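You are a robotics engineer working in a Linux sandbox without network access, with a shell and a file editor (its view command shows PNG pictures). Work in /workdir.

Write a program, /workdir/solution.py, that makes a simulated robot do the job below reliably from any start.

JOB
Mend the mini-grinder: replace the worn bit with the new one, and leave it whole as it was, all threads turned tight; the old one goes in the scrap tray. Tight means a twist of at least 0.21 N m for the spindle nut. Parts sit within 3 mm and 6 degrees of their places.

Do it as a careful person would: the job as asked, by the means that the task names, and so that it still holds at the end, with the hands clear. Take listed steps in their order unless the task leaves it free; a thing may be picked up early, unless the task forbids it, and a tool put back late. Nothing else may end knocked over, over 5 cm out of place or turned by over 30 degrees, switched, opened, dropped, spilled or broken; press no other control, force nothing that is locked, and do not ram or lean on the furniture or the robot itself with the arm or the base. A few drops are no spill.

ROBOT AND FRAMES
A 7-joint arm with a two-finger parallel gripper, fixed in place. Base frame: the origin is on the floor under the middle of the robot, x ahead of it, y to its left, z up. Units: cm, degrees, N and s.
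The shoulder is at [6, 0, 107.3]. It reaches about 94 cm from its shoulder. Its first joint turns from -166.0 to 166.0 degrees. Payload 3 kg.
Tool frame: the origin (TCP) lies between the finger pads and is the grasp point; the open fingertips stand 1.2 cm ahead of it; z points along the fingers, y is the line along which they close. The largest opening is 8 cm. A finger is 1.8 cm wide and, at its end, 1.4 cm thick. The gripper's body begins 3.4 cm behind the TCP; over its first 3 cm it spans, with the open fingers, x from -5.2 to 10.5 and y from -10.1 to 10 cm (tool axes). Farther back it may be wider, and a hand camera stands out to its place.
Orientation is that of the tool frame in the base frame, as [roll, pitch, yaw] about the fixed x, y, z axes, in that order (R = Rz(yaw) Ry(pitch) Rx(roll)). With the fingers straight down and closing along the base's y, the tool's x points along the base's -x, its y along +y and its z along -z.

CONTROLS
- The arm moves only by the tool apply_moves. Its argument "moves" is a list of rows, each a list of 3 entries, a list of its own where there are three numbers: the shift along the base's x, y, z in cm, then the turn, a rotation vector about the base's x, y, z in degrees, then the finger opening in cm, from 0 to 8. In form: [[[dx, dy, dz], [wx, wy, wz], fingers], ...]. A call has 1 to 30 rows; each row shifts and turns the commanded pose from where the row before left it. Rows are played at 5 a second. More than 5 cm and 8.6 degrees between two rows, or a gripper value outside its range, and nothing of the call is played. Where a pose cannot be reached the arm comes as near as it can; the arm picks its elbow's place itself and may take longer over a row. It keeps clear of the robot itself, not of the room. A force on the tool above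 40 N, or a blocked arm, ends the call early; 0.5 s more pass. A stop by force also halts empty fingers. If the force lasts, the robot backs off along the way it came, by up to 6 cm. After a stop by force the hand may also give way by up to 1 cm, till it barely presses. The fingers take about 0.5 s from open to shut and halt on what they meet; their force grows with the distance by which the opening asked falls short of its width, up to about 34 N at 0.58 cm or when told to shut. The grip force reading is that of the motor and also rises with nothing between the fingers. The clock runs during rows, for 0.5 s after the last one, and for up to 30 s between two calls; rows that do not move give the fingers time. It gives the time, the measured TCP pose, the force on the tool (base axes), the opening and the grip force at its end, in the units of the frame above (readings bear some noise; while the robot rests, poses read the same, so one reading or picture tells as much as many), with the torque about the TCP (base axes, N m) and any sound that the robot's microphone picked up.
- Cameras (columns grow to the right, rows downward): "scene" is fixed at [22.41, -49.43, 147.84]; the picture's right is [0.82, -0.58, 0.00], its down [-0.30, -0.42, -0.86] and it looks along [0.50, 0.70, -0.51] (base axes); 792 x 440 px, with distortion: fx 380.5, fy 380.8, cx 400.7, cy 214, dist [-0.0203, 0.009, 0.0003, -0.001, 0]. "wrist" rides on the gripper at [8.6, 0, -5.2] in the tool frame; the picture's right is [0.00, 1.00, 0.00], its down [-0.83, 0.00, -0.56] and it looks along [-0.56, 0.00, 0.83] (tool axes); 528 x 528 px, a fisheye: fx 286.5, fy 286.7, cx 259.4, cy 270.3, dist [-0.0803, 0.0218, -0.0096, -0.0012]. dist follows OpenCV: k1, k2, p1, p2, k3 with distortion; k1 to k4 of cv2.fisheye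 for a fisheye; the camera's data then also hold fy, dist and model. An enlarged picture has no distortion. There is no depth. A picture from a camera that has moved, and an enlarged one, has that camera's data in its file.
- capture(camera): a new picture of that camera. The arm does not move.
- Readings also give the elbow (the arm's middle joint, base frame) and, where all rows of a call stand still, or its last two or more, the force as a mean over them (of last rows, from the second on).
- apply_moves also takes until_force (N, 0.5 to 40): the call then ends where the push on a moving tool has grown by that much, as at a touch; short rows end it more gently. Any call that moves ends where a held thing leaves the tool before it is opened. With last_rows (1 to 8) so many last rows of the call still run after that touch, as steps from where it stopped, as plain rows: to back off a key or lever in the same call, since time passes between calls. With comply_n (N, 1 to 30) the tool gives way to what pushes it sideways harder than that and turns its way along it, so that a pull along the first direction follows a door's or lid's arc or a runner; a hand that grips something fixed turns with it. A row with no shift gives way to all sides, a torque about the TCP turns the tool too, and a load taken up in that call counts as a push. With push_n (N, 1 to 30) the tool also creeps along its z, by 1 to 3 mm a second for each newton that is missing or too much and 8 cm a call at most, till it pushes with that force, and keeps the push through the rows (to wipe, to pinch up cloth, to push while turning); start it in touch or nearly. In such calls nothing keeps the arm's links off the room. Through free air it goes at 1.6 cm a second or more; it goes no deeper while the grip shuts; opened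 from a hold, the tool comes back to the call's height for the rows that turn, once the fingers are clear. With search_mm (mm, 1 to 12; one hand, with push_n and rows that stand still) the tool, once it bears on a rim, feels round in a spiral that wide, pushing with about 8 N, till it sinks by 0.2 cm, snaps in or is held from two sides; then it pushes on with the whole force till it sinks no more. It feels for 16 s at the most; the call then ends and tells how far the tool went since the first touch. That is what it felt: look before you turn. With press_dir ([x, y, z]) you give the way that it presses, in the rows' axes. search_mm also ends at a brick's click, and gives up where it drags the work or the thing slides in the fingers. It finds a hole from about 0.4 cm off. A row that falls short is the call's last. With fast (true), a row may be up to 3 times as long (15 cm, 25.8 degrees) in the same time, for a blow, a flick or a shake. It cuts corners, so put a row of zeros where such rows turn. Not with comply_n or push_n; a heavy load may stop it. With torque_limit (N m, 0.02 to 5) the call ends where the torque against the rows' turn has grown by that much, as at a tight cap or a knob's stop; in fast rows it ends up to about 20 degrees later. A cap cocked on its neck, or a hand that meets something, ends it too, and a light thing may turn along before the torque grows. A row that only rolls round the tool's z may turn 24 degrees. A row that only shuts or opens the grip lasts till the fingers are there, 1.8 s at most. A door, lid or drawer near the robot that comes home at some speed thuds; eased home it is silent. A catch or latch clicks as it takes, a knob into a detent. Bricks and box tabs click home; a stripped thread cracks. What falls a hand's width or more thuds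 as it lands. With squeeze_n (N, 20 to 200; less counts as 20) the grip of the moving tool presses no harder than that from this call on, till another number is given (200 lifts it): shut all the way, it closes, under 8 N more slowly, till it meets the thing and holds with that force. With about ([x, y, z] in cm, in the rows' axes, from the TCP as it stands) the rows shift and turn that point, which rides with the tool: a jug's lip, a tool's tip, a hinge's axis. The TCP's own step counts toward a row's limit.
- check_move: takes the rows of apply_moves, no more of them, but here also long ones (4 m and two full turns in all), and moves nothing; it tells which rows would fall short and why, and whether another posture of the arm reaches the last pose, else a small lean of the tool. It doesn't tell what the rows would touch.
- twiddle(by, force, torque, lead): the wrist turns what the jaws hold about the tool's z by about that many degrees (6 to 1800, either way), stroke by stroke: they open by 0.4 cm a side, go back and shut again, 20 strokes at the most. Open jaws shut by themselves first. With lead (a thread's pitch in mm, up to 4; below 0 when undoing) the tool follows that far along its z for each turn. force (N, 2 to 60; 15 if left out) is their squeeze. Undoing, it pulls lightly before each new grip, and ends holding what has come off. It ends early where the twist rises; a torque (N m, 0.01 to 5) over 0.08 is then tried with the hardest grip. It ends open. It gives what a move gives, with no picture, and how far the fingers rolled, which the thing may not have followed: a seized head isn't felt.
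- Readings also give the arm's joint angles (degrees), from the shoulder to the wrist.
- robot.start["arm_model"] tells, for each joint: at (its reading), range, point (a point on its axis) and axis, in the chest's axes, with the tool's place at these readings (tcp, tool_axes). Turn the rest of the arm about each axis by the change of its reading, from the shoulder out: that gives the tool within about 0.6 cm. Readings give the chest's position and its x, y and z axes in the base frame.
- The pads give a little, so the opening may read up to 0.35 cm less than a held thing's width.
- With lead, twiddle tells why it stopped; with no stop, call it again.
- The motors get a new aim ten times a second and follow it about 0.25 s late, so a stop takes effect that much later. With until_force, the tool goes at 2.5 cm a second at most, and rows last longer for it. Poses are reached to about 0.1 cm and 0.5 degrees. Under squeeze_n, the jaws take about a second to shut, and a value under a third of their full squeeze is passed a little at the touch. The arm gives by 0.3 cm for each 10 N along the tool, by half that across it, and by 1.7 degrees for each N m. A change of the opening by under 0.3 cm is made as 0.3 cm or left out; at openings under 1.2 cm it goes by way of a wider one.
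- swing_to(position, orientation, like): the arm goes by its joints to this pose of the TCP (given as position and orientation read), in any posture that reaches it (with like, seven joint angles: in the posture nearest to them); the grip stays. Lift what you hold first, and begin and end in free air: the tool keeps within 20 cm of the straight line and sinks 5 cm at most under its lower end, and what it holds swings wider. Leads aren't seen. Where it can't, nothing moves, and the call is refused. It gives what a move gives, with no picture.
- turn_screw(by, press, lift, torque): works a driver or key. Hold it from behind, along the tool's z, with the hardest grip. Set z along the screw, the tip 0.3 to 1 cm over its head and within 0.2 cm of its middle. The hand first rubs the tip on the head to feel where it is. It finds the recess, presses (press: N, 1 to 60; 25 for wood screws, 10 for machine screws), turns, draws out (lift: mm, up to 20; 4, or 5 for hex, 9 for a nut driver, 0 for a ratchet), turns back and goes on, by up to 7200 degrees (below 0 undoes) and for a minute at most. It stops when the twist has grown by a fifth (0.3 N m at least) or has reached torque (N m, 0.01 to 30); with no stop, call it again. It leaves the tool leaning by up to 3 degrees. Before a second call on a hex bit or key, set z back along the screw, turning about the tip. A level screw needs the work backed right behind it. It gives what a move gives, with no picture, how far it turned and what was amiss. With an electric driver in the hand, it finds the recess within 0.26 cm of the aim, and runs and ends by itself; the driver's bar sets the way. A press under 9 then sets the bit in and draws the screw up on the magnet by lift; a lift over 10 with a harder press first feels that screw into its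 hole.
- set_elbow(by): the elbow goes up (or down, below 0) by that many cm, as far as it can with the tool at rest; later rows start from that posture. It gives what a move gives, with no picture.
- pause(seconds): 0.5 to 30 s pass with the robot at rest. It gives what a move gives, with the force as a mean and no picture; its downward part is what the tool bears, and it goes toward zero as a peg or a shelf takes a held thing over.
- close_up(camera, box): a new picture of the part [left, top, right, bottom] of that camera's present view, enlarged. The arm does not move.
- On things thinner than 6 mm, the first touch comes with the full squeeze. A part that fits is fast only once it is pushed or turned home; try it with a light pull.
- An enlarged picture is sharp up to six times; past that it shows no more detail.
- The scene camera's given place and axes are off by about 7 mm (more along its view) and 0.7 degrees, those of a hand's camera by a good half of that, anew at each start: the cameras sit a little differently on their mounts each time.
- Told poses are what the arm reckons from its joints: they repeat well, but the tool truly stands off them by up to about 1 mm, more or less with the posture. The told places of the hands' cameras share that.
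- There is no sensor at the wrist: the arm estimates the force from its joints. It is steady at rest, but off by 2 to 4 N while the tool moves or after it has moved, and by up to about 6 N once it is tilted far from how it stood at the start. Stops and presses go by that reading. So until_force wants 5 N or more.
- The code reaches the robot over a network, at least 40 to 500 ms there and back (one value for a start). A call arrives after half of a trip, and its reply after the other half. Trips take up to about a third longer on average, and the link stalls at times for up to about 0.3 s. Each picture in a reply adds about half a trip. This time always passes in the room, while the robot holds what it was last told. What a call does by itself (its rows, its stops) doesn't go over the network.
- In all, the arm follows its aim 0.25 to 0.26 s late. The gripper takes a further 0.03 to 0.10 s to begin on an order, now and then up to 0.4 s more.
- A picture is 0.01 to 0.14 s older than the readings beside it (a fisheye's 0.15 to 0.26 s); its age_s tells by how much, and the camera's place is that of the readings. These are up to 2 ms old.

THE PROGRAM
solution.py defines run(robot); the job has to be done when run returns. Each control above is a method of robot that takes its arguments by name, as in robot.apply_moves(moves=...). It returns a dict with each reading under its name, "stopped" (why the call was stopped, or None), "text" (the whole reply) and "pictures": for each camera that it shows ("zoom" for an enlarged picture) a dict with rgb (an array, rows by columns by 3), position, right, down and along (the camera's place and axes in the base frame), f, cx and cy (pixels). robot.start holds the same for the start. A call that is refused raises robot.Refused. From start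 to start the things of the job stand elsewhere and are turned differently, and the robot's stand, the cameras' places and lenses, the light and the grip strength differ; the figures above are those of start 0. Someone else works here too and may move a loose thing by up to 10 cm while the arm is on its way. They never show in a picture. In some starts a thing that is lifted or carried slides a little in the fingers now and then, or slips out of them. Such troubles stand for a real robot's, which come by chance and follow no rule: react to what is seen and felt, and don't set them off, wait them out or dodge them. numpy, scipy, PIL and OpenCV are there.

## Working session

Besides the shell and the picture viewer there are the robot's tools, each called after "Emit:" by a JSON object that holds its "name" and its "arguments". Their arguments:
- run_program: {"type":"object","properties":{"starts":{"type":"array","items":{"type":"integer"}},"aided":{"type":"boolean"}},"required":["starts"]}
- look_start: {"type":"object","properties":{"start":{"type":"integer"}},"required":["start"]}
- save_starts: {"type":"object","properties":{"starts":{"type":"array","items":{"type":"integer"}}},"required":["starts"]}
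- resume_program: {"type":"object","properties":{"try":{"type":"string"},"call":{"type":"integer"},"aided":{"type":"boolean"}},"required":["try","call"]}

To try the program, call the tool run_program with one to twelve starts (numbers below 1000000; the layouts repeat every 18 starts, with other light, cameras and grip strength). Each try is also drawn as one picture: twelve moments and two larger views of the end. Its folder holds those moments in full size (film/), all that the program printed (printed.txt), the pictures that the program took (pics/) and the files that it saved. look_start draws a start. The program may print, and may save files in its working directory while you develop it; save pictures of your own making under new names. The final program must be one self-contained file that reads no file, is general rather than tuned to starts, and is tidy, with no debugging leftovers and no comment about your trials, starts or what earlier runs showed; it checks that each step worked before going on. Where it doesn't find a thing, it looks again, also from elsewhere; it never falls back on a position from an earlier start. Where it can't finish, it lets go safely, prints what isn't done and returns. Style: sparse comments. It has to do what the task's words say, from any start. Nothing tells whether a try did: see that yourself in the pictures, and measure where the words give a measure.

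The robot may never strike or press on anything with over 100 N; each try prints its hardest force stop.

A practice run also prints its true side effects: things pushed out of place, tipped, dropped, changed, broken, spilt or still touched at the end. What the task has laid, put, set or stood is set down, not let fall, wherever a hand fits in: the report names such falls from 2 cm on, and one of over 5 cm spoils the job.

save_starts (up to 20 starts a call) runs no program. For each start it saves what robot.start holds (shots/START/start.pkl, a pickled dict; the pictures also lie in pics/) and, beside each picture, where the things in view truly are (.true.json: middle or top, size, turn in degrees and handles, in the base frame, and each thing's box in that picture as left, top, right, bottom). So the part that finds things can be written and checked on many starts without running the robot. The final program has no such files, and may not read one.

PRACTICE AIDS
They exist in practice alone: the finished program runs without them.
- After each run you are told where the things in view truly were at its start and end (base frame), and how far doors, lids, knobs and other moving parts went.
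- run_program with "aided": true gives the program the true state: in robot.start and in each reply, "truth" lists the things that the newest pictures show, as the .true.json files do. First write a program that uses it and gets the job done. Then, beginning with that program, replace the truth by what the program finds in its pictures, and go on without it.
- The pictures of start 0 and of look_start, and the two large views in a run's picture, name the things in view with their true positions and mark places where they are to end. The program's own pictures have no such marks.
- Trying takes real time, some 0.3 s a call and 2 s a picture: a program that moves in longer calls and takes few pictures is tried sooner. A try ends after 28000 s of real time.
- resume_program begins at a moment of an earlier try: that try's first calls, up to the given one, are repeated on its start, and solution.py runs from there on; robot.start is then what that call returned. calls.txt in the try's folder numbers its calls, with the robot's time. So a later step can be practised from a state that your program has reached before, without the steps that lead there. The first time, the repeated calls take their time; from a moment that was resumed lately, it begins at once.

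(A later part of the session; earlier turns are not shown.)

```bash
cd /workdir/dev && cat p4_shape.py p5_arm.py p6_bench.py
```

```text
# ---------------------------------------------------------------- the parts' shapes

def ring(radius, count=48, middle=(0.0, 0.0)):
    a = np.arange(count) * 2 * np.pi / count
    return np.c_[np.cos(a), np.sin(a)] * radius + middle


def line_edges(a, b, face, other, spacing, smooth=False):
    """Rows of point, tangent, the two faces' normals and whether only an outline shows the edge."""
    a, b = np.array(a, float), np.array(b, float)
    count = max(1, round(np.linalg.norm(b - a) / spacing))
    return [np.r_[a + (b - a) * (i + 0.5) / count, unit(b - a), face, other, smooth] for i in range(count)]


def prism_edges(solid, spacing):
    rows, corners = [], solid.polygon
    for i, (a, b) in enumerate(zip(corners, np.roll(corners, -1, 0))):
        side, before = solid.normals[i], solid.normals[(i - 1) % len(corners)]
        rows += line_edges([*a, solid.high], [*b, solid.high], UP, side, spacing)
        rows += line_edges([*a, solid.low], [*b, solid.low], -UP, side, spacing)
        rows += line_edges([*a, solid.low], [*a, solid.high], side, before, spacing, side @ before > 0.8)
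    return rows


# The fingers close on the point along `across`; None means anywhere square to the part's axis.
Grip = namedtuple("Grip", "point across width cost")


class Shape:
    """A part: its solids, edges and colour, the ways it can rest, its seat on the grinder and its grips."""

    def __init__(self, name, solids, edges, colour, rests, seat, grips):
        self.name, self.solids, self.edges, self.colour = name, solids, np.array(edges), colour
        self.rests, self.seat, self.grips = rests, Pose(seat), grips
        self.round, self.fill = len(solids) == 1, 0.6 if colour is is_rust else 0.95
        self.corners = np.vstack([solid.corners for solid in solids])
        self.size = np.linalg.norm(self.corners, axis=1).max()

    def shown(self, pose, view):
        """Points, tangents and outward directions of the edges that the view shows, in the part's frame."""
        point, tangent, face, other, smooth = np.split(self.edges, [3, 6, 9, 12], axis=1)
        eye = pose.local(view.pose.p)
        ray = unit(eye - point)
        front, behind = (ray * face).sum(1) > 0, (ray * other).sum(1) > 0
        keep = np.where(smooth[:, 0] > 0, front ^ behind, front | behind)
        keep[keep] = view.sees(pose(point[keep]), 4)
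        for solid in self.solids:
            keep[keep] = ~solid.blocks(eye, point[keep], shrink=0.02)
        return point[keep], tangent[keep], np.where(front[:, None], other, face)[keep]

    def coloured(self, pose, view):
        """How fully the part's colour shows where the part should be."""
        inner = [k * s.corners + (1 - k) * s.corners.mean(0) for s in self.solids for k in (0.6, 0.85)]
        points = pose(np.vstack(inner))
        points = np.vstack([points[view.sees(points)], pose.p])
        return min(self.colour(view.colours(points)).mean() / 0.6, 1.0)

    def covers(self, pose, eye, points, grow=0.0):
        """True where the part stands between the eye and a point."""
        eye, points = pose.local(eye), pose.local(points)
        return np.any([solid.blocks(eye, points, shrink=-grow) for solid in self.solids], 0)

    def touches(self, pose, points):
        points = pose.local(points)
        return any(solid.holds(points, 0.1).any() for solid in self.solids)

    def resting(self, R, place):
        return Pose(place - UP * (self.corners @ R.T)[:, 2].min(), R)

    def lowest(self, pose):
        return pose(self.corners)[:, 2].min()

    def unrest(self, R):
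        """By how many degrees the part would tip if it were let go like this."""
        return 0.0 if self.round else np.degrees(np.arccos(min(1.0, max(rest[2] @ R[2] for rest in self.rests))))

    def upright(self, pose):
        """A round part looks the same either way up and turned by any angle."""
        return Pose(pose.p, swing(UP, pose.axis * (1 if pose.axis[2] > 0 else -1))) if self.round else pose


def bored_cylinder(name, radius, height, colour, seat, bore=0.43):
    solid = Convex(ring(radius), -height / 2, height / 2)
    edges = prism_edges(solid, 0.2)
    for x, y in ring(1.0, 20):
        edges += [np.r_[bore * x, bore * y, s * height / 2, -y, x, 0, s * UP, -x, -y, 0, 0] for s in (1, -1)]
    rests = [np.eye(3)] + [rot(tilt * toward(a)) for tilt in (30, 90) for a in range(0, 360 if tilt < 90 else 180, 20)]
    grips = [Grip(np.zeros(3), None, 2 * radius, 0), Grip(np.zeros(3), UP, height, 70)]
    grips += [Grip(np.r_[point, 0], UP, height, 95) for point in ring(0.65 * radius, 6)]
    return Shape(name, [solid], edges, colour, rests, seat * UP, grips)


def hood_shape(w=3.79, d=2.53, h=2.43, wall=0.3, tab=(0.69, 1.4, 1.65), ear=(4.35, 1.02, 0.68, 1.55)):
    """Its origin is in the middle of the shell; the open side faces -y."""
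    shell = block(-w, w, -d, d, -h, h)
    walls = [block(-w, wall - w, -d, d, -h, h), block(w - wall, w, -d, d, -h, h),
             block(-w, w, d - wall, d, -h, h), block(-w, w, -d, d, h - wall, h)]
    handle = block(-tab[0], tab[0], -tab[1], tab[1], h - 0.2, h + tab[2])
    ears = [Convex(ring(ear[2], 20, (s * ear[0], ear[1])), -h, ear[3] - h) for s in (1, -1)]
    edges = [e for e in prism_edges(shell, 0.25) if e[1] > 0.01 - d or e[2] > 0.01 - h]
    edges += [e for solid in (handle, *ears) for e in prism_edges(solid, 0.4)]
    front = [0, -1, 0]
    edges += line_edges([wall - w, -d, h - wall], [w - wall, -d, h - wall], front, -UP, 0.4)
    for s in (1, -1):
        edges += line_edges([s * (w - wall), -d, -h], [s * (w - wall), -d, h - wall], front, [-s, 0, 0], 0.4)
    falls = [a * X for a in (0, 90, -90, 124, -124, 180)] + [a * Y for a in (111, 152, -111, -152)]
    rests = [rot_z(a) @ rot(fall) for fall in falls for a in range(0, 360, 15)]
    grips = [Grip((h + up) * UP, across, width, cost + up) for up in (0.6, 1.15)
             for across, width, cost in ((X, 2 * tab[0], 0), (Y, 2 * tab[1], 5))]
    grips += [Grip(np.array([s * (w - wall / 2), 0, z]), Y, 2 * d, 15) for s in (1, -1) for z in (-1.2, 0.8)]
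    grips += [Grip(np.array([s * (w - wall / 2), y, z]), X, wall, 20)
              for s in (1, -1) for y, z in ((-1.4, -1.3), (0.5, -1.7))]
    return Shape("splash hood", [*walls, handle, *ears], edges, is_red, rests, [0, 0.75, h + 0.06], grips)


HOOD = hood_shape()
NUT = bored_cylinder("spindle nut", 1.375, 1.41, is_black, 3.6)
WORN = bored_cylinder("worn bit", 1.25, 2.5, is_rust, 1.65)
NEW = bored_cylinder("new bit", 1.25, 2.5, is_grey, 1.65)
BODY = block(-8.2, 8.2, -11.4, 6.5, -7.5, 0.0)


# ---------------------------------------------------------------- finding a part in a picture

def edge_evidence(shape, pose, view, reach):
    points, tangents, outward = shape.shown(pose, view)
    uv, normals = image_normals(view, pose(points), tangents @ pose.R.T, outward @ pose.R.T)
    slope = slopes(view.image, uv, normals, reach)
    grey = slope.mean(-1, keepdims=True)
    steep = np.linalg.norm(grey + 2.5 * (slope - grey), axis=-1)
    inner = uv[:, None] + (np.arange(-reach, reach + 1) - 3.0)[:, None] * normals[:, None]
    offset, height = peaks(steep * (0.15 + 0.85 * shape.colour(sample(view.image, inner))))
    return points, uv + normals * offset[:, None], normals, ramp(height, 0.008, 0.05)


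def fit_part(shape, pose, view, give, frame=np.eye(3), spans=(0.3, 0.15, 0.08, 0.04)):
    """Pulls the part's edges onto those in the view; `give` is how freely it may shift and turn in `frame`."""
    q, give = np.zeros(6), np.array(give, float)

    def posed(q):
        turn = frame @ q[3:]
        return pose.nudged(np.r_[frame @ q[:3], turn - shape.round * (turn @ pose.axis) * pose.axis])

    for span in spans:
        reach = max(3, round(span * view.scale(pose.p)))
        points, uv, normals, weight = edge_evidence(shape, posed(q), view, reach)
        if len(points) < 20:
            return pose, 0.0

        def misses(q):
            return ((view.project(posed(q)(points)) - uv) * normals).sum(1)

        for _ in range(4):
            miss = misses(q)
            slope = np.array([misses(q + 1e-4 * e) - miss for e in np.eye(6)]).T / 1e-4
            w = weight / (1 + (miss / (0.25 * reach)) ** 2) ** 2
            q = q - np.linalg.solve(slope.T * w @ slope + np.diag(give ** -2), slope.T * w @ miss + q / give ** 2)
    return posed(q), float(np.mean(weight * (np.abs(misses(q)) < 0.7 + 0.02 * view.scale(pose.p))))


def outline(shape, pose, view, points, grow=0.0):
    return shape.covers(pose, view.pose.p, 2 * points - view.pose.p, grow)


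def colour_match(shape, pose, view):
    """How well the part's colour fills its outline, less half of its share in a band round it."""
    across = swing(UP, view.pose.p - pose.p)
    points = pose.p + plan_points(np.zeros(3), 1.3 * shape.size, shape.size / 10).reshape(-1, 3) @ across.T
    points = points[view.sees(points)]
    inside, near = (outline(shape, pose, view, points, grow) for grow in (0.0, 0.4))
    colour = view.shows(shape.colour, points)
    fill, spill = (colour[part].sum() / (part.sum() + 5) for part in (inside, near & ~inside))
    return min(fill / shape.fill, 1.0) - 0.5 * spill


def colour_middle(shape, view, point):
    """Slides a point, level, to the middle of the nearest patch of the part's colour."""
    for reach in (1.6, 1.4, 1.25, 1.25):
        points = plan_points(point, reach * shape.size, shape.size / 12).reshape(-1, 3)
        points = points[np.linalg.norm(points - point, axis=1) < reach * shape.size]
        weight = view.shows(shape.colour, points) + 1e-6
        point = weight @ points / weight.sum()
    return point


def search_part(shape, view, place):
    """The best pose and its score for a part that rests near `place`, in whichever way."""
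    middle = colour_middle(shape, view, shape.resting(np.eye(3), place).p)
    ray = (middle - view.pose.p) / (middle - view.pose.p)[2]
    poses = [shape.resting(R, place) for R in shape.rests]
    poses = [Pose(middle + ray * (p.p[2] - middle[2]), p.R) for p in poses]
    if not shape.round:
        points = plan_points(middle, 1.5 * shape.size, 0.5).reshape(-1, 3)
        poses = [p.shifted(middle - points[outline(shape, p, view, points)].mean(0)) for p in poses]
        poses = sorted(poses, key=lambda p: -colour_match(shape, p, view))[:10]

    def ranked(poses, give, spans):
        fits = [fit_part(shape, pose, view, give, spans=spans) for pose in poses]
        return sorted(((p, score * colour_match(shape, p, view)) for p, score in fits), key=lambda f: -f[1])

    poses += [p.shifted(ray * up + np.r_[step, 0])
              for p in poses if p.tilt < 1 for step in ring(0.4, 4) for up in (0, 1)]
    poses += [p.shifted(ray * 0.5 + np.r_[step, 0]) for p in poses if p.tilt > 80 for step in ring(0.4, 3)]
    rough = ranked(poses, [1, 1, 0.1, 1, 1, 5], (0.6, 0.35, 0.2))
    pose, score = ranked([p for p, _ in rough[:8]], [1, 1, 1, 15, 15, 15], (0.3, 0.3, 0.15, 0.08, 0.04))[0]
    return shape.upright(pose), score


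# ---------------------------------------------------------------- the arm

SHOULDER = np.array([6.0, 0.0, 107.3])
DOWN = np.diag([1.0, -1.0, -1.0])
LEANS = np.arange(-30.0, 51.0, 5.0)


def hand(heading, lean=0.0, side=0.0):
    """The tool's axes, fingers down and camera toward `heading`; a positive lean raises the camera."""
    return Rotation.from_euler("ZYX", np.transpose([heading, -lean, side]), degrees=True).as_matrix() @ DOWN


def pitch_in_hand(shape, axis):
    """The lean at which a part stands upright, from its axis in the tool frame."""
    pitch = np.degrees(np.arctan2(axis[..., 0], -axis[..., 2])) * (np.abs(axis[..., 1]) < 0.7)
    return wrap(pitch, 180) if shape.round else pitch


def squared(held, grip):
    """A part's pose in the tool frame once the fingers have centred it and turned it square to their pads."""
    across = held.axis if grip.across is None else held.R @ grip.across
    R = swing(across, across * ([1, 0, 1] if grip.across is None else Y)) @ held.R
    return Pose(held(grip.point) * [1, 0, 1] - R @ grip.point, R)


def azimuth(p):
    return bearing(p - SHOULDER)


def roll_and_lean(tool):
    """The heading counted from the arm's own direction (the wrist cannot pass 45), and the lean as a vector."""
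    lean = rot_vector(swing(-UP, tool.axis))
    return (bearing(rot(-lean) @ tool.R[:, 0]) - azimuth(tool.p) - 45) % 360 + 45, lean


def spare_reach(tool):
    flange = tool.p - 20.7 * tool.axis - SHOULDER
    along = flange @ tool.axis
    return 71.9 - np.hypot(along, np.linalg.norm(flange - along * tool.axis) - 8.8)


def drawn_in(tool, spare=2.0):
    while spare_reach(tool) < spare:
        tool = tool.shifted(-0.5 * toward(azimuth(tool.p)))
    return tool


class Arm:
    def __init__(self, robot):
        self.robot, self.opening = robot, 8.0
        self.note(robot.start)

    def note(self, reply):
        self.pose = Pose(reply["position"], Rotation.from_euler("xyz", reply["orientation"], degrees=True).as_matrix())
        self.width, self.joints, self.settled = reply["width"], reply["joint angles"], False
        return reply

    def settle(self):
        if not self.settled:
            self.note(self.robot.pause(seconds=0.5))
            self.settled = True

    def path(self, start, end, step):
        (roll0, lean0), (roll1, lean1) = roll_and_lean(start), roll_and_lean(end)
        roll0 += 360 * round((180 - self.joints[6] - roll0) / 360)
        first, last = roll0 + azimuth(start.p), roll1 + azimuth(end.p)
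        turn = np.hypot(last - first, np.linalg.norm(lean1 - lean0))
        count = int(max(np.linalg.norm(end.p - start.p) / step, turn / 7)) + 1
        return [Pose(start.p + t * (end.p - start.p),
                     rot(lean0 + t * (lean1 - lean0)) @ hand(first + t * (last - first)))
                for t in np.linspace(0, 1, count + 1)]

    def play(self, poses, **options):
        """Moves through the poses; gives the reason for a stop, if there was one."""
        rows = [[(b.p - a.p).tolist(), rot_vector(b.R @ a.R.T).tolist(), self.opening]
                for a, b in zip(poses, poses[1:])]
        for first in range(0, len(rows), 30):
            stopped = self.note(self.robot.apply_moves(moves=rows[first:first + 30], **options))["stopped"]
            if stopped:
                return stopped
        return None

    def go(self, target, step=4.0, **options):
        stopped = self.play(self.path(self.pose, target, step), **options)
        if stopped:
            raise Trouble(f"a move was stopped: {stopped}")
        if np.linalg.norm(self.pose.p - target.p) > 0.6 or np.linalg.norm(rot_vector(self.pose.R @ target.R.T)) > 3:
            raise Trouble("a move fell short")

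    def unwind(self):
        """Brings the elbow back over the shoulder where the arm has wound itself up."""
        if abs(self.joints[2]) > 70:
            like = [azimuth(self.pose.p), 0, 0, 125, 0, 55, 180 - roll_and_lean(self.pose)[0]]
            angles = Rotation.from_matrix(self.pose.R).as_euler("xyz", degrees=True)
            with suppress(self.robot.Refused):
                self.note(self.robot.swing_to(position=self.pose.p.tolist(), orientation=angles.tolist(), like=like))

    def rise(self, by, step=1.5, **options):
        return self.play([self.pose.shifted(UP * by * t) for t in np.linspace(0, 1, int(by / step) + 2)], **options)

    def lower(self, z, force=6.0, step=0.25):
        """Goes straight down to that height or till a touch."""
        drop = self.pose.p[2] - z
        rows = np.linspace(0, drop, int(abs(drop) / step) + 2)
        return self.play([self.pose.shifted(-UP * d) for d in rows], until_force=force)

    def set_fingers(self, opening):
        self.opening = float(np.clip(opening, 0, 8))
        self.play([self.pose] * 4)

    def feel_for_hole(self):
        self.play([self.pose] * 3, push_n=8, search_mm=3, press_dir=[0, 0, -1])

    def twist(self, by, torque):
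        """Grips, turns about the upright and lets go; True if that torque was met."""
        opening = self.opening
        self.set_fingers(0)
        stroke = [Pose(self.pose.p, rot_z(a) @ self.pose.R) for a in np.linspace(0, by, 31)]
        stopped = self.play(stroke, torque_limit=torque)
        self.set_fingers(opening)
        return "torque" in (stopped or "")

    def twiddle(self, **arguments):
        return self.note(self.robot.twiddle(**arguments))["stopped"] or ""


# ---------------------------------------------------------------- the bench

USUAL_LEVEL = 80.0


def box_points(x0, x1, y0, y1, z0, z1, step):
    points = lattice(*(np.linspace(a, b, int((b - a) / step) + 2) for a, b in ((x0, x1), (y0, y1), (z0, z1))))
    return points[((points == [x0, y0, z1]) | (points == [x1, y1, z1])).any(1)]


HAND_POINTS = np.vstack([box_points(*box) for box in (
    (-2.1, 2.1, -10.1, 10.1, -6, -3.4, 1.1), (-3.1, 3.1, -10.3, 10.3, -10.5, -6, 1.3),
    (-5.3, -2.5, -2, 2, -9, -4.5, 1.1), (7.3, 9.6, -1.5, 1.5, -8.3, -4.4, 1.1), (9.6, 11.3, -1.5, 1.5, -8.3, -5.6, 1.1),
    (3, 8, -1.5, 1.5, -9.5, -7, 1.3), (-4.6, 4.6, -4.6, 4.6, -26, -11, 2.5))])
FINGER_POINTS = np.vstack([box_points(-0.9, 0.9, 0, 1.45, -1, 1.2, 0.5), box_points(-1, 1, 0.5, 2.8, -3.4, -1, 1.0)])
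FIXTURES = [BODY, block(-0.5, 0.5, -0.5, 0.5, 0, 4.1), block(-1, 1, 1.3, 2.5, 0, 2.6),
            block(4.1, 4.6, 1.5, 2, 0, 2.5), block(-4.6, -4.1, 1.5, 2, 0, 2.5)]


def finger_points(opening):
    one = FINGER_POINTS + [0, opening / 2, 0]
    return np.vstack([one, one * [1, -1, 1]])


def hand_points(opening):
    return np.vstack([HAND_POINTS, finger_points(opening)])


class Bench:
    """The table round the grinder, from one picture from above: what is free and how high the rest stands."""
    STEP, HALF, BOARD, TRAY, FLOOR = 0.3, 51.0, 1.0, 2.8, 0.4

    def __init__(self, view, grinder, parts):
        self.view, self.level = view, grinder.p[2] + BODY.low
        self.points = plan_points(at_height(grinder.p, self.level), self.HALF, self.STEP)
        colour, eye = view.colours(self.points), view.pose.p
        self.seen = view.sees(self.points) & ~BODY.blocks(grinder.local(eye), grinder.local(self.points), shrink=-0.5)
        bare = self.seen.copy()
        for shape, pose in parts.items():
            bare &= ~shape.covers(pose, eye, self.points, 0.4)
        table = self.morph(bare & (is_table(colour) > 0.5), cv2.MORPH_CLOSE, 1.2)
        self.top = self.hull(np.any(self.patches(self.morph(table, cv2.MORPH_OPEN, 3), 100, np.inf) or [table], 0))
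        other = bare & ~table & (is_blue(colour) + is_red(colour) < 0.5) | ~view.sees(self.points)
        other = self.morph(other & (self.depth(self.top) > 2), cv2.MORPH_OPEN, 3.6)
        white = bare & (is_grey(colour) > 0.5)
        paper = [patch & bare for patch in self.patches(other, 150, np.inf)
                 if white[patch].sum() * self.STEP ** 2 > 110]
        self.ground = self.leaflet(self.hull(np.any(paper, 0))) if paper else np.zeros(table.shape)
        self.tall = self.ground > 0
        self.free = table & self.top & ~self.tall
        trays, boards = self.prisms(is_blue, self.TRAY), self.prisms(is_wood, self.BOARD)
        for masks, height in ((trays, self.TRAY), (boards, self.BOARD)):
            for mask in masks:
                self.ground = np.maximum(self.ground, mask * height)
        tray = max(trays, key=np.sum, default=np.zeros_like(table))
        self.ground[self.depth(tray) > 0.9] = self.FLOOR
        self.tray_floor = self.points[tray] + self.FLOOR * UP

    def morph(self, image, operation, size):
        kernel = cv2.getStructuringElement(cv2.MORPH_ELLIPSE, (int(size / self.STEP) | 1,) * 2)
        return cv2.morphologyEx(image.astype(np.float32), operation, kernel).astype(image.dtype)

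    def depth(self, mask):
        return ndimage.distance_transform_edt(mask) * self.STEP

    def patches(self, mask, least, most):
        labels, _ = ndimage.label(mask)
        areas = np.bincount(labels.ravel())[1:] * self.STEP ** 2
        return [labels == i + 1 for i in np.flatnonzero((areas > least) & (areas < most))]

    def filled(self, cells):
        mask = np.zeros(self.points.shape[:2], np.uint8)
        if len(cells):
            cv2.fillConvexPoly(mask, cv2.convexHull(np.int32(cells)), 1)
        return mask > 0

    def hull(self, mask):
        return self.filled(np.argwhere(mask)[:, ::-1])

    def leaflet(self, mask):
        """The heights of a card that leans back from the edge that faces the camera."""
        outline = cv2.convexHull(np.float32(self.points[mask][:, :2]))
        corners = np.float64(cv2.approxPolyDP(outline, 1.0, True)[:, 0])
        edges = np.roll(corners, -1, 0) - corners
        inward = edges[:, ::-1] * [-1, 1]
        facing = (inward * unit(corners + edges / 2 - self.view.pose.p[:2])).sum(1)
        behind = self.points[..., :2] @ unit(inward[facing.argmax()])
        return mask * np.minimum(0.8 + 2.2 * (behind - behind[mask].min()), 27.0)

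    def prisms(self, kind, height):
        """The footprints of things of that colour and height."""
        foot, head = (kind(self.view.colours(self.points + z * UP)) > 0.5 for z in (0, height))
        mask = self.morph(foot & head & self.top & self.seen & ~self.tall, cv2.MORPH_OPEN, 1.5)
        return [self.hull(patch) for patch in self.patches(mask, 25, 250)]

    def likely(self, shape, grinder):
        """Places on the table, and on the grid, that show a patch of the part's colour and size, the best first."""
        view, spread = mask_grid(self.view, grinder), min(shape.size, 3.5) / self.STEP
        on_grid = self.filled(self.cells(grinder(BODY.corners)))
        open_table = self.seen & self.top & (self.depth(~self.tall) > np.where(self.depth(self.top) > 3, 1, 8))
        on_table = self.morph(open_table, cv2.MORPH_DILATE, 2) & (self.depth(self.top) > 1) & ~on_grid
        places = []
        for up, region in ((0.0, on_table), (-BODY.low, on_grid)):
            there = self.points + UP * (up + 0.6 * shape.size)
            colour = view.colours(there)
            if shape is NEW:
                mask = shape.colour(colour) * is_white(colour) * (1 - view.backdrop(there) if up else 1)
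            else:
                mask = shape.colour(self.morph(colour, cv2.MORPH_CLOSE, 1.0) if up else colour)
            mask = mask * view.sees(there) * (region if up else open_table)
            score = ndimage.gaussian_filter(mask, 0.45 * spread) - ndimage.gaussian_filter(mask, 1.3 * spread)
            places.append(summits(self.points + up * UP, region * score, int(2 * spread), 0.06))
        return places

    def off_board(self, place):
        """The direction from the spares board to a place beside it."""
        board = self.points[self.ground == self.BOARD]
        return unit(flat(place - board[np.linalg.norm(board - place, axis=1).argmin()])) if len(board) else np.zeros(3)

    def cells(self, points):
        index = np.round((np.asarray(points)[..., :2] - self.points[0, 0, :2]) / self.STEP)
        return index.clip(0, len(self.points) - 1).astype(int)

    def at(self, image, points):
        cells = self.cells(points)
        return image[cells[..., 1], cells[..., 0]]


def likely_grinders(view):
    """Places where yellow and red stand together on the green table, the best first."""
    points = plan_points([30.0, 0.0, USUAL_LEVEL], 80.0, 0.5)
    seen = view.sees(points) & (view.pose.local(points)[..., 2] > 10)
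    score = np.prod([ndimage.gaussian_filter(kind(view.colours(points + up * UP)) * seen, spread)
                     for kind, up, spread in ((is_yellow, -3, 10), (is_red, 4, 12), (is_table, -7, 24))], 0)
    return summits(points, score, 40, 0.001)[:3]


def summits(points, score, apart, least):
    tops = (score == ndimage.maximum_filter(score, apart)) & (score > least)
    return list(points[tops][np.argsort(-score[tops])])


class Room:
    """Heights over the bench with the grinder and the given parts on it."""

    def __init__(self, bench, grinder, parts):
        self.bench, self.exact = bench, bench.ground + bench.level
        solids = [(s, grinder) for s in FIXTURES] + [(s, pose) for shape, pose in parts.items() for s in shape.solids]
        for solid, pose in solids:
            corners = pose(solid.corners)
            self.exact = np.maximum(self.exact, bench.filled(bench.cells(corners)) * corners[:, 2].max())
        self.widened = [bench.morph(self.exact, cv2.MORPH_DILATE, size) for size in (3.0, 1.5)]

    def gap(self, points, heights):
        return (points[:, 2] - self.bench.at(heights, points)).min()

    def spare(self, tool, opening, tight=False):
        """How far the hand could sink before it came too near anything."""
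        fingertips = self.gap(tool(finger_points(opening)), self.exact) - 0.2
        return min(fingertips, self.gap(tool(HAND_POINTS), self.widened[tight]) - (0.3 if tight else 0.6))

    def allows(self, tool, opening, tight):
        return spare_reach(tool) > 0.7 and self.spare(tool, opening, tight) > 0 and 85 < roll_and_lean(tool)[0] < 368

    def lift(self, tools, points):
        """How much higher these tool points must ride to pass well over everything."""
        heights = np.maximum(self.widened[0], self.bench.level + 3.0)
        return max(1.0 - self.gap(tool(points), heights) for tool in tools)
```

```bash
cd /workdir/dev && sed -n 1,290p p7_job.py
```

```text
# ---------------------------------------------------------------- the job

THREAD = 1.25
TIGHT = 0.4


class Job:
    def __init__(self, robot):
        self.robot, self.arm = robot, Arm(robot)
        self.mount, self.white = None, 210.0
        self.grinder = self.bench = self.lens = self.camera = None
        self.mounted, self.loose = {WORN, NUT, HOOD}, {}
        self.held = self.in_hand = self.grip = None
        self.tries, self.scrapped = 0, False
        self.tipping, self.nut_top = False, np.zeros(3)

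    @property
    def front(self):
        return self.grinder.yaw - 90

    def parts(self, but=None):
        poses = {**{shape: self.grinder @ shape.seat for shape in self.mounted}, **self.loose}
        return {shape: pose for shape, pose in poses.items() if shape not in (but, self.held)}

    def forget(self, shape):
        self.mounted.discard(shape)
        self.loose.pop(shape, None)

    def room(self, but=None):
        return Room(self.bench, self.grinder, self.parts(but))

    # ------------------------------------------------------------ looking

    def view(self, picture):
        return View(picture, self.mount, self.arm.pose, self.arm.width, self.white)

    def look(self):
        self.arm.settle()
        self.lens = self.view(self.robot.capture(camera="wrist")["pictures"]["wrist"])
        self.camera = self.arm.pose.inverse() @ self.lens.pose
        return self.lens

    def look_closely(self, point, radius):
        self.arm.settle()
        camera = self.arm.pose @ self.camera
        half = np.clip(radius * self.lens.f[0] / np.linalg.norm(point - camera.p), 44, 160)
        middle = np.clip(self.lens.project(point, camera), half, self.lens.size - 1 - half)
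        box = [int(v) for v in (*(middle - half), *(middle + half))]
        return self.view(self.robot.close_up(camera="wrist", box=box)["pictures"]["zoom"])

    def see_grinder(self, slack=0.0):
        """Follows the grinder if it is off by more than the slack; True if it has been moved."""
        expected = self.grinder.p if self.mount else None
        found = spot_grinder(self.look(), self.grinder.p, self.grinder.yaw, expected=expected)
        if not found:
            raise Trouble("the grinder is not in view")
        found = Pose(found.p, rot_z(found.yaw))
        shift = np.linalg.norm(found(BODY.corners) - self.grinder(BODY.corners), axis=1).max()
        if shift > slack:
            self.grinder = found
        return shift > 1.5

    def overview(self, place, aside=0.0, back=7.0):
        out = azimuth(place)
        self.arm.opening = 0.0 if self.held else 8.0
        height = 15.0 if self.held else 24.5
        self.travel(drawn_in(Pose(place + rot_z(out) @ [-back, aside, height], hand(out + 180))))
        if not self.held:
            self.arm.unwind()

    def find_grinder(self):
        self.grinder = self.bench = self.mount = None
        places = likely_grinders(View(self.robot.capture(camera="scene")["pictures"]["scene"]))
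        sweep = sorted(range(-90, 91, 30), key=lambda a: abs(a - azimuth(self.arm.pose.p)))
        for place in places + [at_height(SHOULDER, USUAL_LEVEL) + 65 * toward(a) for a in sweep]:
            self.overview(place)
            found = spot_grinder(self.look(), place, None, (0, 1.5, -1.5, 3, -3, 4.5, -4.5))
            if found:
                self.grinder, self.white = found, self.white * grid_white(self.lens, found)
                return
        raise Trouble("the grinder was not found")

    def calibrate(self):
        """Works out how the hand's camera truly sits, from the grid seen from several sides."""
        sightings = []
        for turn, lean, height in ((0, 0, 16), (0, 20, 13), (-65, 0, 12), (0, -20, 14), (65, 0, 12), (0, 0, 10)):
            self.travel(drawn_in(Pose(self.grinder([0, -2, height]), hand(self.front + turn, lean))))
            found = spot_grinder(self.look(), self.grinder.p, self.grinder.yaw)
            if found:
                sightings.append((self.lens.told, found.inverse() @ self.lens.pose))
        if len(sightings) < (5 if self.tries < 2 else 4):
            raise Trouble("the grid was not seen from enough sides")
        mount, grinder, scatter = solve_mount(sightings, self.grinder)
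        if scatter > 0.15 + 0.04 * self.tries:
            raise Trouble("the views of the grid disagree")
        self.mount, self.grinder = mount, grinder

    def survey(self):
        """Looks over the whole bench, so that whatever has been moved is known."""
        for _ in range(2):
            self.overview(self.grinder.p, aside=(0, 0, 5, -5)[self.tries % 4])
            if not self.see_grinder(slack=0.7):
                break
        self.bench = Bench(self.lens, self.grinder, self.parts())

    def get_bearings(self):
        self.find_grinder()
        self.survey()
        self.calibrate()

    def see_part(self, shape, poses, give=(0.5, 0.5, 0.5, 5, 5, 5)):
        """The part's pose, if a close look finds it at or near one of the expected poses."""
        middle = np.mean([pose.p for pose in poses], 0)
        view = self.look_closely(middle, 1.15 * shape.size + 1.0 + np.linalg.norm(poses[0].p - middle))
        fits = [fit_part(shape, pose, view, give, pose.R) for pose in poses]
        pose, score = max(((p, s * shape.coloured(p, view)) for p, s in fits), key=lambda fit: fit[1])
        self.log("see", shape, pose, score, view)
        return pose if score > 0.45 - 0.02 * self.tries else None

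    def see_seat(self, shape):
        """The part's pose in the grinder's frame, if it is on its seat or perched over it."""
        heights = np.arange(0, 4.3 - shape.lowest(shape.seat), 0.35)
        raised = [self.grinder @ shape.seat.shifted(UP * up) for up in heights]
        pose = self.see_part(shape, raised, [0.05, 0.05, 0.3, 2, 2, 2] if shape.round else [0.3, 0.3, 0.3, 5, 5, 5])
        return pose and self.grinder.inverse() @ pose

    def see_held(self):
        """Follows the part as it slides in the fingers."""
        tool = self.arm.pose
        slid = [self.in_hand.nudged(np.array([x, 0, z, 0, turn, 0]))
                for x, z, turn in lattice((0, -0.5, 0.5), (0, -0.3, 0.4, 0.8), (0, -15, 15))]
        pose = self.see_part(self.held, [tool @ p for p in slid])
        if pose:
            self.in_hand = tool.inverse() @ pose
        if not self.holding():
            raise Trouble(f"the {self.held.name} has slipped out")

    def holding(self):
        return self.arm.width > max(self.grip.width - 0.6, 0.12)

    def hidden(self, tool, place, radius):
        """The share of a ring round this place that the grinder hides from the camera."""
        eye, around = (tool @ self.camera).p, place + np.c_[ring(radius), np.full(48, 0.3)]
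        return BODY.blocks(self.grinder.local(eye), self.grinder.local(around)).mean()

    def inspect(self, shape, place):
        """A close look for a part that may lie at this place in any way."""
        room = self.room(shape)
        headings = azimuth(place) + 180 + np.array([0, 45, -45, 90, -90, 130, 170])
        tools = [drawn_in(Pose(place + 13 * UP, hand(heading))) for heading in headings]
        tools = [tool.shifted(UP * max(0.0, 1.0 - room.spare(tool, 8.0))) for tool in tools]
        self.arm.opening = 8.0
        self.travel(min(tools, key=lambda tool: self.hidden(tool, place, 0.8 * shape.size)))
        masked = shape is NEW and place[2] > self.grinder.p[2] - 1
        view = self.look()
        middle = colour_middle(shape, mask_grid(view, self.grinder) if masked else view, place + 0.6 * shape.size * UP)
        view = self.look_closely(middle, shape.size + 2.0)
        view = mask_grid(view, self.grinder) if masked else view
        pose, score = search_part(shape, view, at_height(middle, place[2]))
        self.log("search", shape, pose, score, view)
        by_spindle = np.linalg.norm(self.grinder.local(pose.p)[:2]) < shape.size
        rests_there = -0.6 < shape.lowest(pose) - place[2] < (4.5 if by_spindle else 2.0)
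        rests_there &= self.bench.at(self.bench.top, pose.p)
        return pose if rests_there and score > (0.58 if self.tries < 4 else 0.5) else None

    def in_tray(self, shape):
        """The place in the scrap tray that shows the part's colour, in a list that is empty if none does."""
        floor = self.bench.tray_floor
        if not len(floor):
            return []
        weight = self.look_closely(floor.mean(0), 7.0).shows(shape.colour, floor + shape.size * UP)
        return [weight @ floor / weight.sum()] if weight.sum() * Bench.STEP ** 2 > 1.0 else []

    def find(self, shape):
        """Looks for a part on the bench, from one place after another."""
        bench = self.bench
        ruled_out = [pose.p for other, pose in self.loose.items() if other.round]
        for aside, back in ((18, 5), (-18, 5), (0, -8), (0, 22), (None, None)):
            on_table, on_grid, in_tray = ([p for p in places if all(np.linalg.norm(p - q) > 2.2 for q in ruled_out)]
                                          for places in (*bench.likely(shape, self.grinder), self.in_tray(shape)))
            for place in on_table[:1] + on_grid[:1] + in_tray + on_table[1:3]:
                pose = self.inspect(shape, place)
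                if pose:
                    return pose
                ruled_out.append(place)
            if aside is not None:
                self.overview(self.grinder.p, aside, back)
                bench = Bench(self.look(), self.grinder, self.parts())
        raise Trouble(f"the {shape.name} was not found")

    def locate(self, shape):
        if shape not in self.parts():
            pose = self.find(shape)
            if np.linalg.norm((self.grinder.local(pose.p) - shape.seat.p)[:2]) < 0.5 and pose.tilt < 10:
                self.mounted.add(shape)
            else:
                self.loose[shape] = pose
        return self.parts()[shape]

    # ------------------------------------------------------------ handling

    def travel(self, target):
        """Up, across and down, no higher than it takes to pass over everything."""
        arm = self.arm
        z = target.p[2]
        if self.bench:
            points = [hand_points(max(arm.width, arm.opening))]
            points += [self.in_hand(self.held.corners)] if self.held else []
            way = arm.path(*(Pose(flat(pose.p), pose.R) for pose in (arm.pose, target)), 1.0)
            z = self.room().lift(way, np.vstack(points))
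        step = 3.0 if self.held else 4.5
        if arm.pose.p[2] < z - 0.2:
            arm.go(Pose(at_height(arm.pose.p, z), arm.pose.R), step)
        if target.p[2] < z - 0.2:
            arm.go(Pose(at_height(target.p, z), target.R), step)
            arm.go(target, 1.5, until_force=12)
        else:
            arm.go(target, step)

    def plan_grip(self, shape, pose):
        """The tool's pose, the opening and the grip that take the part as upright and squarely as room allows."""
        if shape.round:
            base = bearing(pose.axis) if pose.tilt > 6 else self.front
        else:
            base = bearing(pose.R[:, np.abs(pose.R[2, :2]).argmin()])
        heading, lean, side = lattice(base + np.arange(0, 360, 6), LEANS, (0, -8, 8, -16, 16)).T
        axes = hand(heading, lean, side)
        pitch = pitch_in_hand(shape, pose.axis @ axes) - self.tipping * LEANS[0]
        effort = 0.2 * np.abs(pitch) + 10 * (np.abs(pitch) > 6) + np.abs(pitch - pitch.clip(LEANS[0], LEANS[-1]))
        effort += 0.02 * (np.abs(wrap(heading - self.front)) + np.abs(lean))
        if shape in (NEW, NUT) and pose.tilt > 60:  # a bit that topples off the board points its top away from it
            top = pose.axis * (pose.axis @ (self.nut_top if shape is NUT else self.bench.off_board(pose.p)))
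            effort += 40 * (axes[:, :, 2] @ top > -0.05)
        options = []
        for grip in shape.grips:
            cosine = np.abs(axes[:, :, 1] @ (pose.axis if grip.across is None else pose.R @ grip.across)).clip(max=1)
            skew = np.degrees(np.arcsin(cosine) if grip.across is None else np.arccos(cosine))
            options += [(effort[i] + grip.cost + 1.2 * skew[i] + 10 * depth + 8 * tight, i, grip, skew[i], depth, tight)
                        for i in np.flatnonzero(skew < 33) for depth in (0.9, 1.25, 1.55) for tight in (False, True)]
        room = self.room(shape)
        for _, i, grip, skew, depth, tight in sorted(options, key=lambda option: option[0]):
            tool, opening = Pose(pose(grip.point) - depth * axes[i, :, 2], axes[i]), grip.width + 1.6 + 0.03 * skew
            if room.allows(tool, opening, tight) and not shape.touches(pose, tool(hand_points(opening))):
                if shape in self.mounted or room.spare(tool, grip.width, tight) > -0.2:
                    return tool, opening, grip
        self.loose.pop(shape, None)
        raise Trouble(f"there is no room to take the {shape.name}")

    def approach(self, shape, pose):
        """Brings the open fingers round the part, looking once more on the way; gives the part's pose."""
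        tool, self.arm.opening, _ = self.plan_grip(shape, pose)
        foot = at_height(pose.p, shape.lowest(pose))
        self.travel(tool.shifted(4.0 * UP))
        if shape in self.mounted:
            if self.see_grinder():
                raise Trouble("the grinder has been moved")
            seen = self.see_seat(shape)
            seen = seen and self.grinder @ (Pose(seen.p * UP) if shape.round else seen)
        else:
            near = [pose] + [pose.shifted(np.r_[step, 0]) for step in ring(0.45, 6)]
            in_view = self.hidden(self.arm.pose, foot, 0.8 * shape.size) < 0.2
            seen = in_view and self.see_part(shape, near) or self.inspect(shape, foot)
        if not seen:
            self.forget(shape)
            raise Trouble(f"the {shape.name} is not where it was")
        seen = shape.upright(seen)
        tool, self.arm.opening, self.grip = self.plan_grip(shape, seen)
        if np.linalg.norm(rot_vector(tool.R @ self.arm.pose.R.T)) > 12 or np.linalg.norm(tool.p - self.arm.pose.p) > 5:
            self.travel(tool.shifted(4.0 * UP))
        self.arm.go(tool.shifted(3.0 * UP))
        self.arm.lower(tool.p[2], force=8, step=0.5)
        if self.arm.pose.p[2] > tool.p[2] + 0.25:
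            raise Trouble(f"the fingers met something on the way to the {shape.name}")
        return seen

    def take(self, shape):
        if self.held is shape:
            return
        pose = self.approach(shape, self.locate(shape))
        if shape is NUT and shape in self.mounted:
            pose = self.unscrew()
        opening = self.arm.opening
        self.arm.set_fingers(0)
        if abs(self.arm.width - self.grip.width) > 0.35 or not self.holding():
            self.arm.set_fingers(opening)
            self.loose.pop(shape, None)
            raise Trouble(f"the fingers did not close on the {shape.name}")
        self.held, self.in_hand = shape, squared(self.arm.pose.inverse() @ pose, self.grip)
        lift = 5.0 if shape in self.mounted else 2.0
        self.forget(shape)
```

```bash
cd /workdir/dev && sed -n 290,540p p7_job.py
```

```text
        self.forget(shape)
        if self.arm.rise(lift, 0.5, until_force=12):
            self.release()
            raise Trouble(f"the {shape.name} did not come up with the fingers")
        self.see_held()

    def release(self):
        self.held = None
        self.arm.set_fingers(self.arm.width + 1.4)

    def plan_set_down(self, spots):
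        """The tool's pose that stands the held part on one of the (cost, place) spots, as upright as may be."""
        shape, held = self.held, self.in_hand
        options = []
        for lean in LEANS[-1:] if self.tipping else [pitch_in_hand(shape, held.axis).clip(*LEANS[[0, -1]]), *LEANS]:
            left = shape.upright(Pose(UP, hand(0, lean)) @ held)
            risk = 0.4 * left.tilt + (left.tilt > 35) * (20 + 1.5 * shape.unrest(left.R))
            for turn in range(-180, 180, 15):
                R = hand(self.front + turn, lean)
                offset = (shape.resting(R @ held.R, np.zeros(3)) @ held.inverse()).p
                options += [(risk + 0.015 * abs(turn) + cost + 8 * tight, place + offset, R, tight)
                            for cost, place in spots for tight in (False, True)]
        room = self.room()
        for _, p, R, tight in sorted(options, key=lambda option: option[0]):
            if room.allows(Pose(p, R), self.arm.width + 1.4, tight):
                return Pose(p, R)
        raise Trouble(f"there is no room to set the {shape.name} down")

    def set_down(self, spots, ground):
        shape, tool = self.held, self.plan_set_down(spots)
        place = at_height((tool @ self.in_hand).p, spots[0][1][2])
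        self.travel(tool.shifted(3.5 * UP))
        self.see_held()
        view, around = self.look(), place + np.c_[ring(shape.size + 1.0), np.zeros(48)]
        shown = view.sees(around) & ~shape.covers(self.arm.pose @ self.in_hand, view.pose.p, around, 0.4)
        if shown.sum() > 8 and ground(view.colours(around[shown])).mean() < 0.75 - 0.15 * self.tries:
            raise Trouble(f"the place for the {shape.name} is not clear")
        tool = tool.shifted(UP * (place[2] - shape.lowest(tool @ self.in_hand)))
        self.arm.go(tool.shifted(0.8 * UP), 1.0, until_force=8)
        self.arm.lower(tool.p[2] - 0.5)
        if self.arm.pose.p[2] > tool.p[2] + 0.5 + 0.2 * self.tries:
            raise Trouble(f"something is in the way of the {shape.name}")
        pose = shape.upright(self.arm.pose @ self.in_hand)
        self.release()
        if pose.tilt < 30:
            self.loose[shape] = shape.resting(swing(pose.axis, UP) @ pose.R, at_height(pose.p, place[2]))
        self.arm.rise(3.0)

    def park(self):
        """Sets the held part on a free place on the table nearby, out of the way of the other parts."""
        bench, size = self.bench, self.held.size
        clear = bench.depth(bench.free & (self.room().exact < bench.level + 0.1))[::7, ::7]
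        places = bench.points[::7, ::7][clear > size + 2]

        def distance(point):
            return np.linalg.norm((places - point)[:, :2], axis=1)

        cost = 0.2 * distance(self.arm.pose.p) - clear[clear > size + 2].clip(max=max(size + 3.5, 8))
        cost += 0.5 * (distance(SHOULDER) - 70).clip(min=0)
        for other, pose in self.loose.items():
            cost += 0.6 * (10 + max(size, other.size) - distance(pose.p)).clip(min=0)
        self.set_down([(cost[i], places[i]) for i in np.argsort(cost)[:60]], is_table)

    # ------------------------------------------------------------ the steps

    def unscrew(self):
        for _ in range(4):
            if "come off" in self.arm.twiddle(by=-1440, lead=-THREAD, force=25, torque=1.0):
                return self.arm.pose @ Pose([0, 0, 1.1], DOWN)
        raise Trouble("the nut does not come off")

    def take_off(self, shape):
        if self.held is shape or shape.lowest(self.locate(shape)) > self.bench.level + 1.5:
            self.take(shape)
            self.park()

    def scrap(self):
        """A bit that has fallen into the tray is taken up and set down again, if the fingers can get at it."""
        if not len(self.bench.tray_floor):
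            raise Trouble("the scrap tray was not found")
        self.scrapped = (self.scrapped or self.tries > 4 and not self.held) and bool(self.in_tray(WORN))
        if self.scrapped:
            return
        self.take(WORN)
        self.set_down([(0.0, self.bench.tray_floor.mean(0))], is_blue)
        self.scrapped = True
        self.survey()
        if not self.in_tray(WORN):
            self.forget(WORN)
            raise Trouble("the worn bit is not in the tray")

    def fetch(self, shape):
        """Takes the part so that it points along the fingers, standing it up first where it doesn't."""
        fresh_grip = self.held is shape and self.tries > 1
        for _ in range(5):
            self.take(shape)
            straight = self.grip is shape.grips[0] and shape.upright(Pose(UP, DOWN) @ self.in_hand).tilt < 10
            if straight and not fresh_grip:
                return
            fresh_grip = False
            self.park()
            self.survey()
        raise Trouble(f"the {shape.name} would not stand up")

    def seating_pose(self):
        seat = self.grinder @ self.held.seat
        if self.held.round:
            R = hand(self.front) @ self.in_hand.R
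            seat = Pose(seat.p, swing(self.held.upright(Pose(UP, R)).axis, UP) @ R)
        return seat @ self.in_hand.inverse()

    def put_on(self, shape, stop=0.0):
        """Lowers the part over the spindle till it rests, `stop` above its seat."""
        self.fetch(shape)
        hover = UP * (5.0 - shape.lowest(shape.seat))
        self.travel(self.seating_pose().shifted(hover))
        for _ in range(3):
            if self.see_grinder():
                raise Trouble("the grinder has been moved")
            self.see_held()
            tool = self.seating_pose()
            error = np.linalg.norm(tool.p + hover - self.arm.pose.p)
            self.arm.go(tool.shifted(hover))
            if error < 0.12:
                break
        goal = tool.p[2] + stop
        self.arm.lower(goal - 0.4)
        self.log("lowered", shape, self.arm.pose.p[2] - goal)
        if self.holding() and self.arm.pose.p[2] > goal + 0.2:
            self.arm.feel_for_hole()
            self.arm.lower(goal - 0.4)
            self.log("felt", shape, self.arm.pose.p[2] - goal)
        if self.holding() and self.arm.pose.p[2] > goal + 0.2:
            raise Trouble(f"the {shape.name} does not go on")
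        self.mounted.add(shape)
        self.release()

    def seat_error(self, shape):
        """How high the part stands over its seat; infinite if it is not square on it."""
        grip = shape.grips[0]
        self.arm.opening = grip.width + 2.5
        self.travel(Pose(self.grinder(shape.seat(grip.point) + 5.0 * UP), hand(self.front)))
        self.see_grinder()
        pose = self.see_seat(shape)
        if not pose:
            self.forget(shape)
            raise Trouble(f"the {shape.name} is not on the grinder")
        shift = pose.p - shape.seat.p
        self.log("seat", shape, shift, pose.tilt)
        square = np.linalg.norm(shift[:2]) < 0.3 and pose.tilt < 4 and (shape.round or abs(pose.yaw) < 4)
        return shift[2] if square else np.inf

    def is_on(self, shape, within):
        if self.held is not shape:
            self.locate(shape)
        return shape in self.mounted and self.seat_error(shape) < within

    def fit(self, shape):
        if not self.is_on(shape, 0.22):
            self.put_on(shape)
            if not self.is_on(shape, 0.22):
                raise Trouble(f"the {shape.name} is not down on its seat")

    def tighten(self):
        """Runs the nut down, then gives it slow, hard strokes; True once two in a row have met the wanted twist."""
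        stiff, met = False, 0
        for stroke in range(14):
            height = self.grinder.local(self.approach(NUT, self.grinder @ NUT.seat).p)[2] - NUT.seat.p[2]
            if height > 0.1 and not stiff:
                stiff = bool(self.arm.twiddle(by=min(1440, 3600 * height / THREAD), lead=THREAD, force=20, torque=0.2))
                continue
            stiff = self.arm.twist(-90, TIGHT if stroke < 10 else 0.8 * TIGHT)
            met = met + 1 if stiff else 0
            if met == 2:
                return True
        return False

    def tip_nut(self):
        """Sets the nut on its edge, so that its underside comes up when it is next stood up."""
        self.take(NUT)
        self.park()
        self.survey()
        self.tipping = True
        self.take(NUT)
        underside = -UP @ self.arm.pose.R
        self.park()
        self.nut_top = self.arm.pose.R @ underside

    def screw_on(self):
        if not self.is_on(NUT, 0.95):
            self.put_on(NUT, stop=0.7)
            if self.seat_error(NUT) < 0.3:
                self.tip_nut()
                raise Trouble("the nut did not catch the thread that way up")
        if not (self.tighten() and self.is_on(NUT, 0.2)):
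            self.take(NUT)
            raise Trouble("the nut does not get tight on the bit")

    def recover(self):
        self.tipping = False
        if self.held and not self.holding():
            self.held = None
        if not self.held:
            self.arm.set_fingers(max(self.arm.width, 3.0))
        self.arm.rise(5.0)

    def attempt(self, step):
        for self.tries in range(7):
            try:
                if self.mount:
                    self.survey()
                step()
                return True
            except (Trouble, self.robot.Refused, ValueError, IndexError, cv2.error) as trouble:
                print(f"Trouble: {trouble}")
                self.recover()
        return False

    def let_go(self):
        if self.held and not self.attempt(lambda: self.held and self.park()):
            self.arm.lower(self.bench.level, step=1.0)
            self.release()
            self.arm.rise(10.0)

    def log(self, *_):
        pass


def run(robot):
    job = Job(robot)
    steps = [("find the grinder", job.get_bearings),
             ("find the new bit", lambda: job.locate(NEW)),
             ("take the hood off", lambda: job.take_off(HOOD)),
             ("take the nut off", lambda: job.take_off(NUT)),
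             ("put the worn bit in the scrap tray", job.scrap),
             ("fit the new bit", lambda: job.fit(NEW)),
             ("screw the nut on tight", job.screw_on),
             ("fit the hood", lambda: job.fit(HOOD)),
             ("see that the worn bit is still in the tray", job.scrap)]
    for index, (_, step) in enumerate(steps):
        if not job.attempt(step):
            job.let_go()
            print("Not done:", "; ".join(what for what, _ in steps[index:]))
            return
    print("Done.")
```

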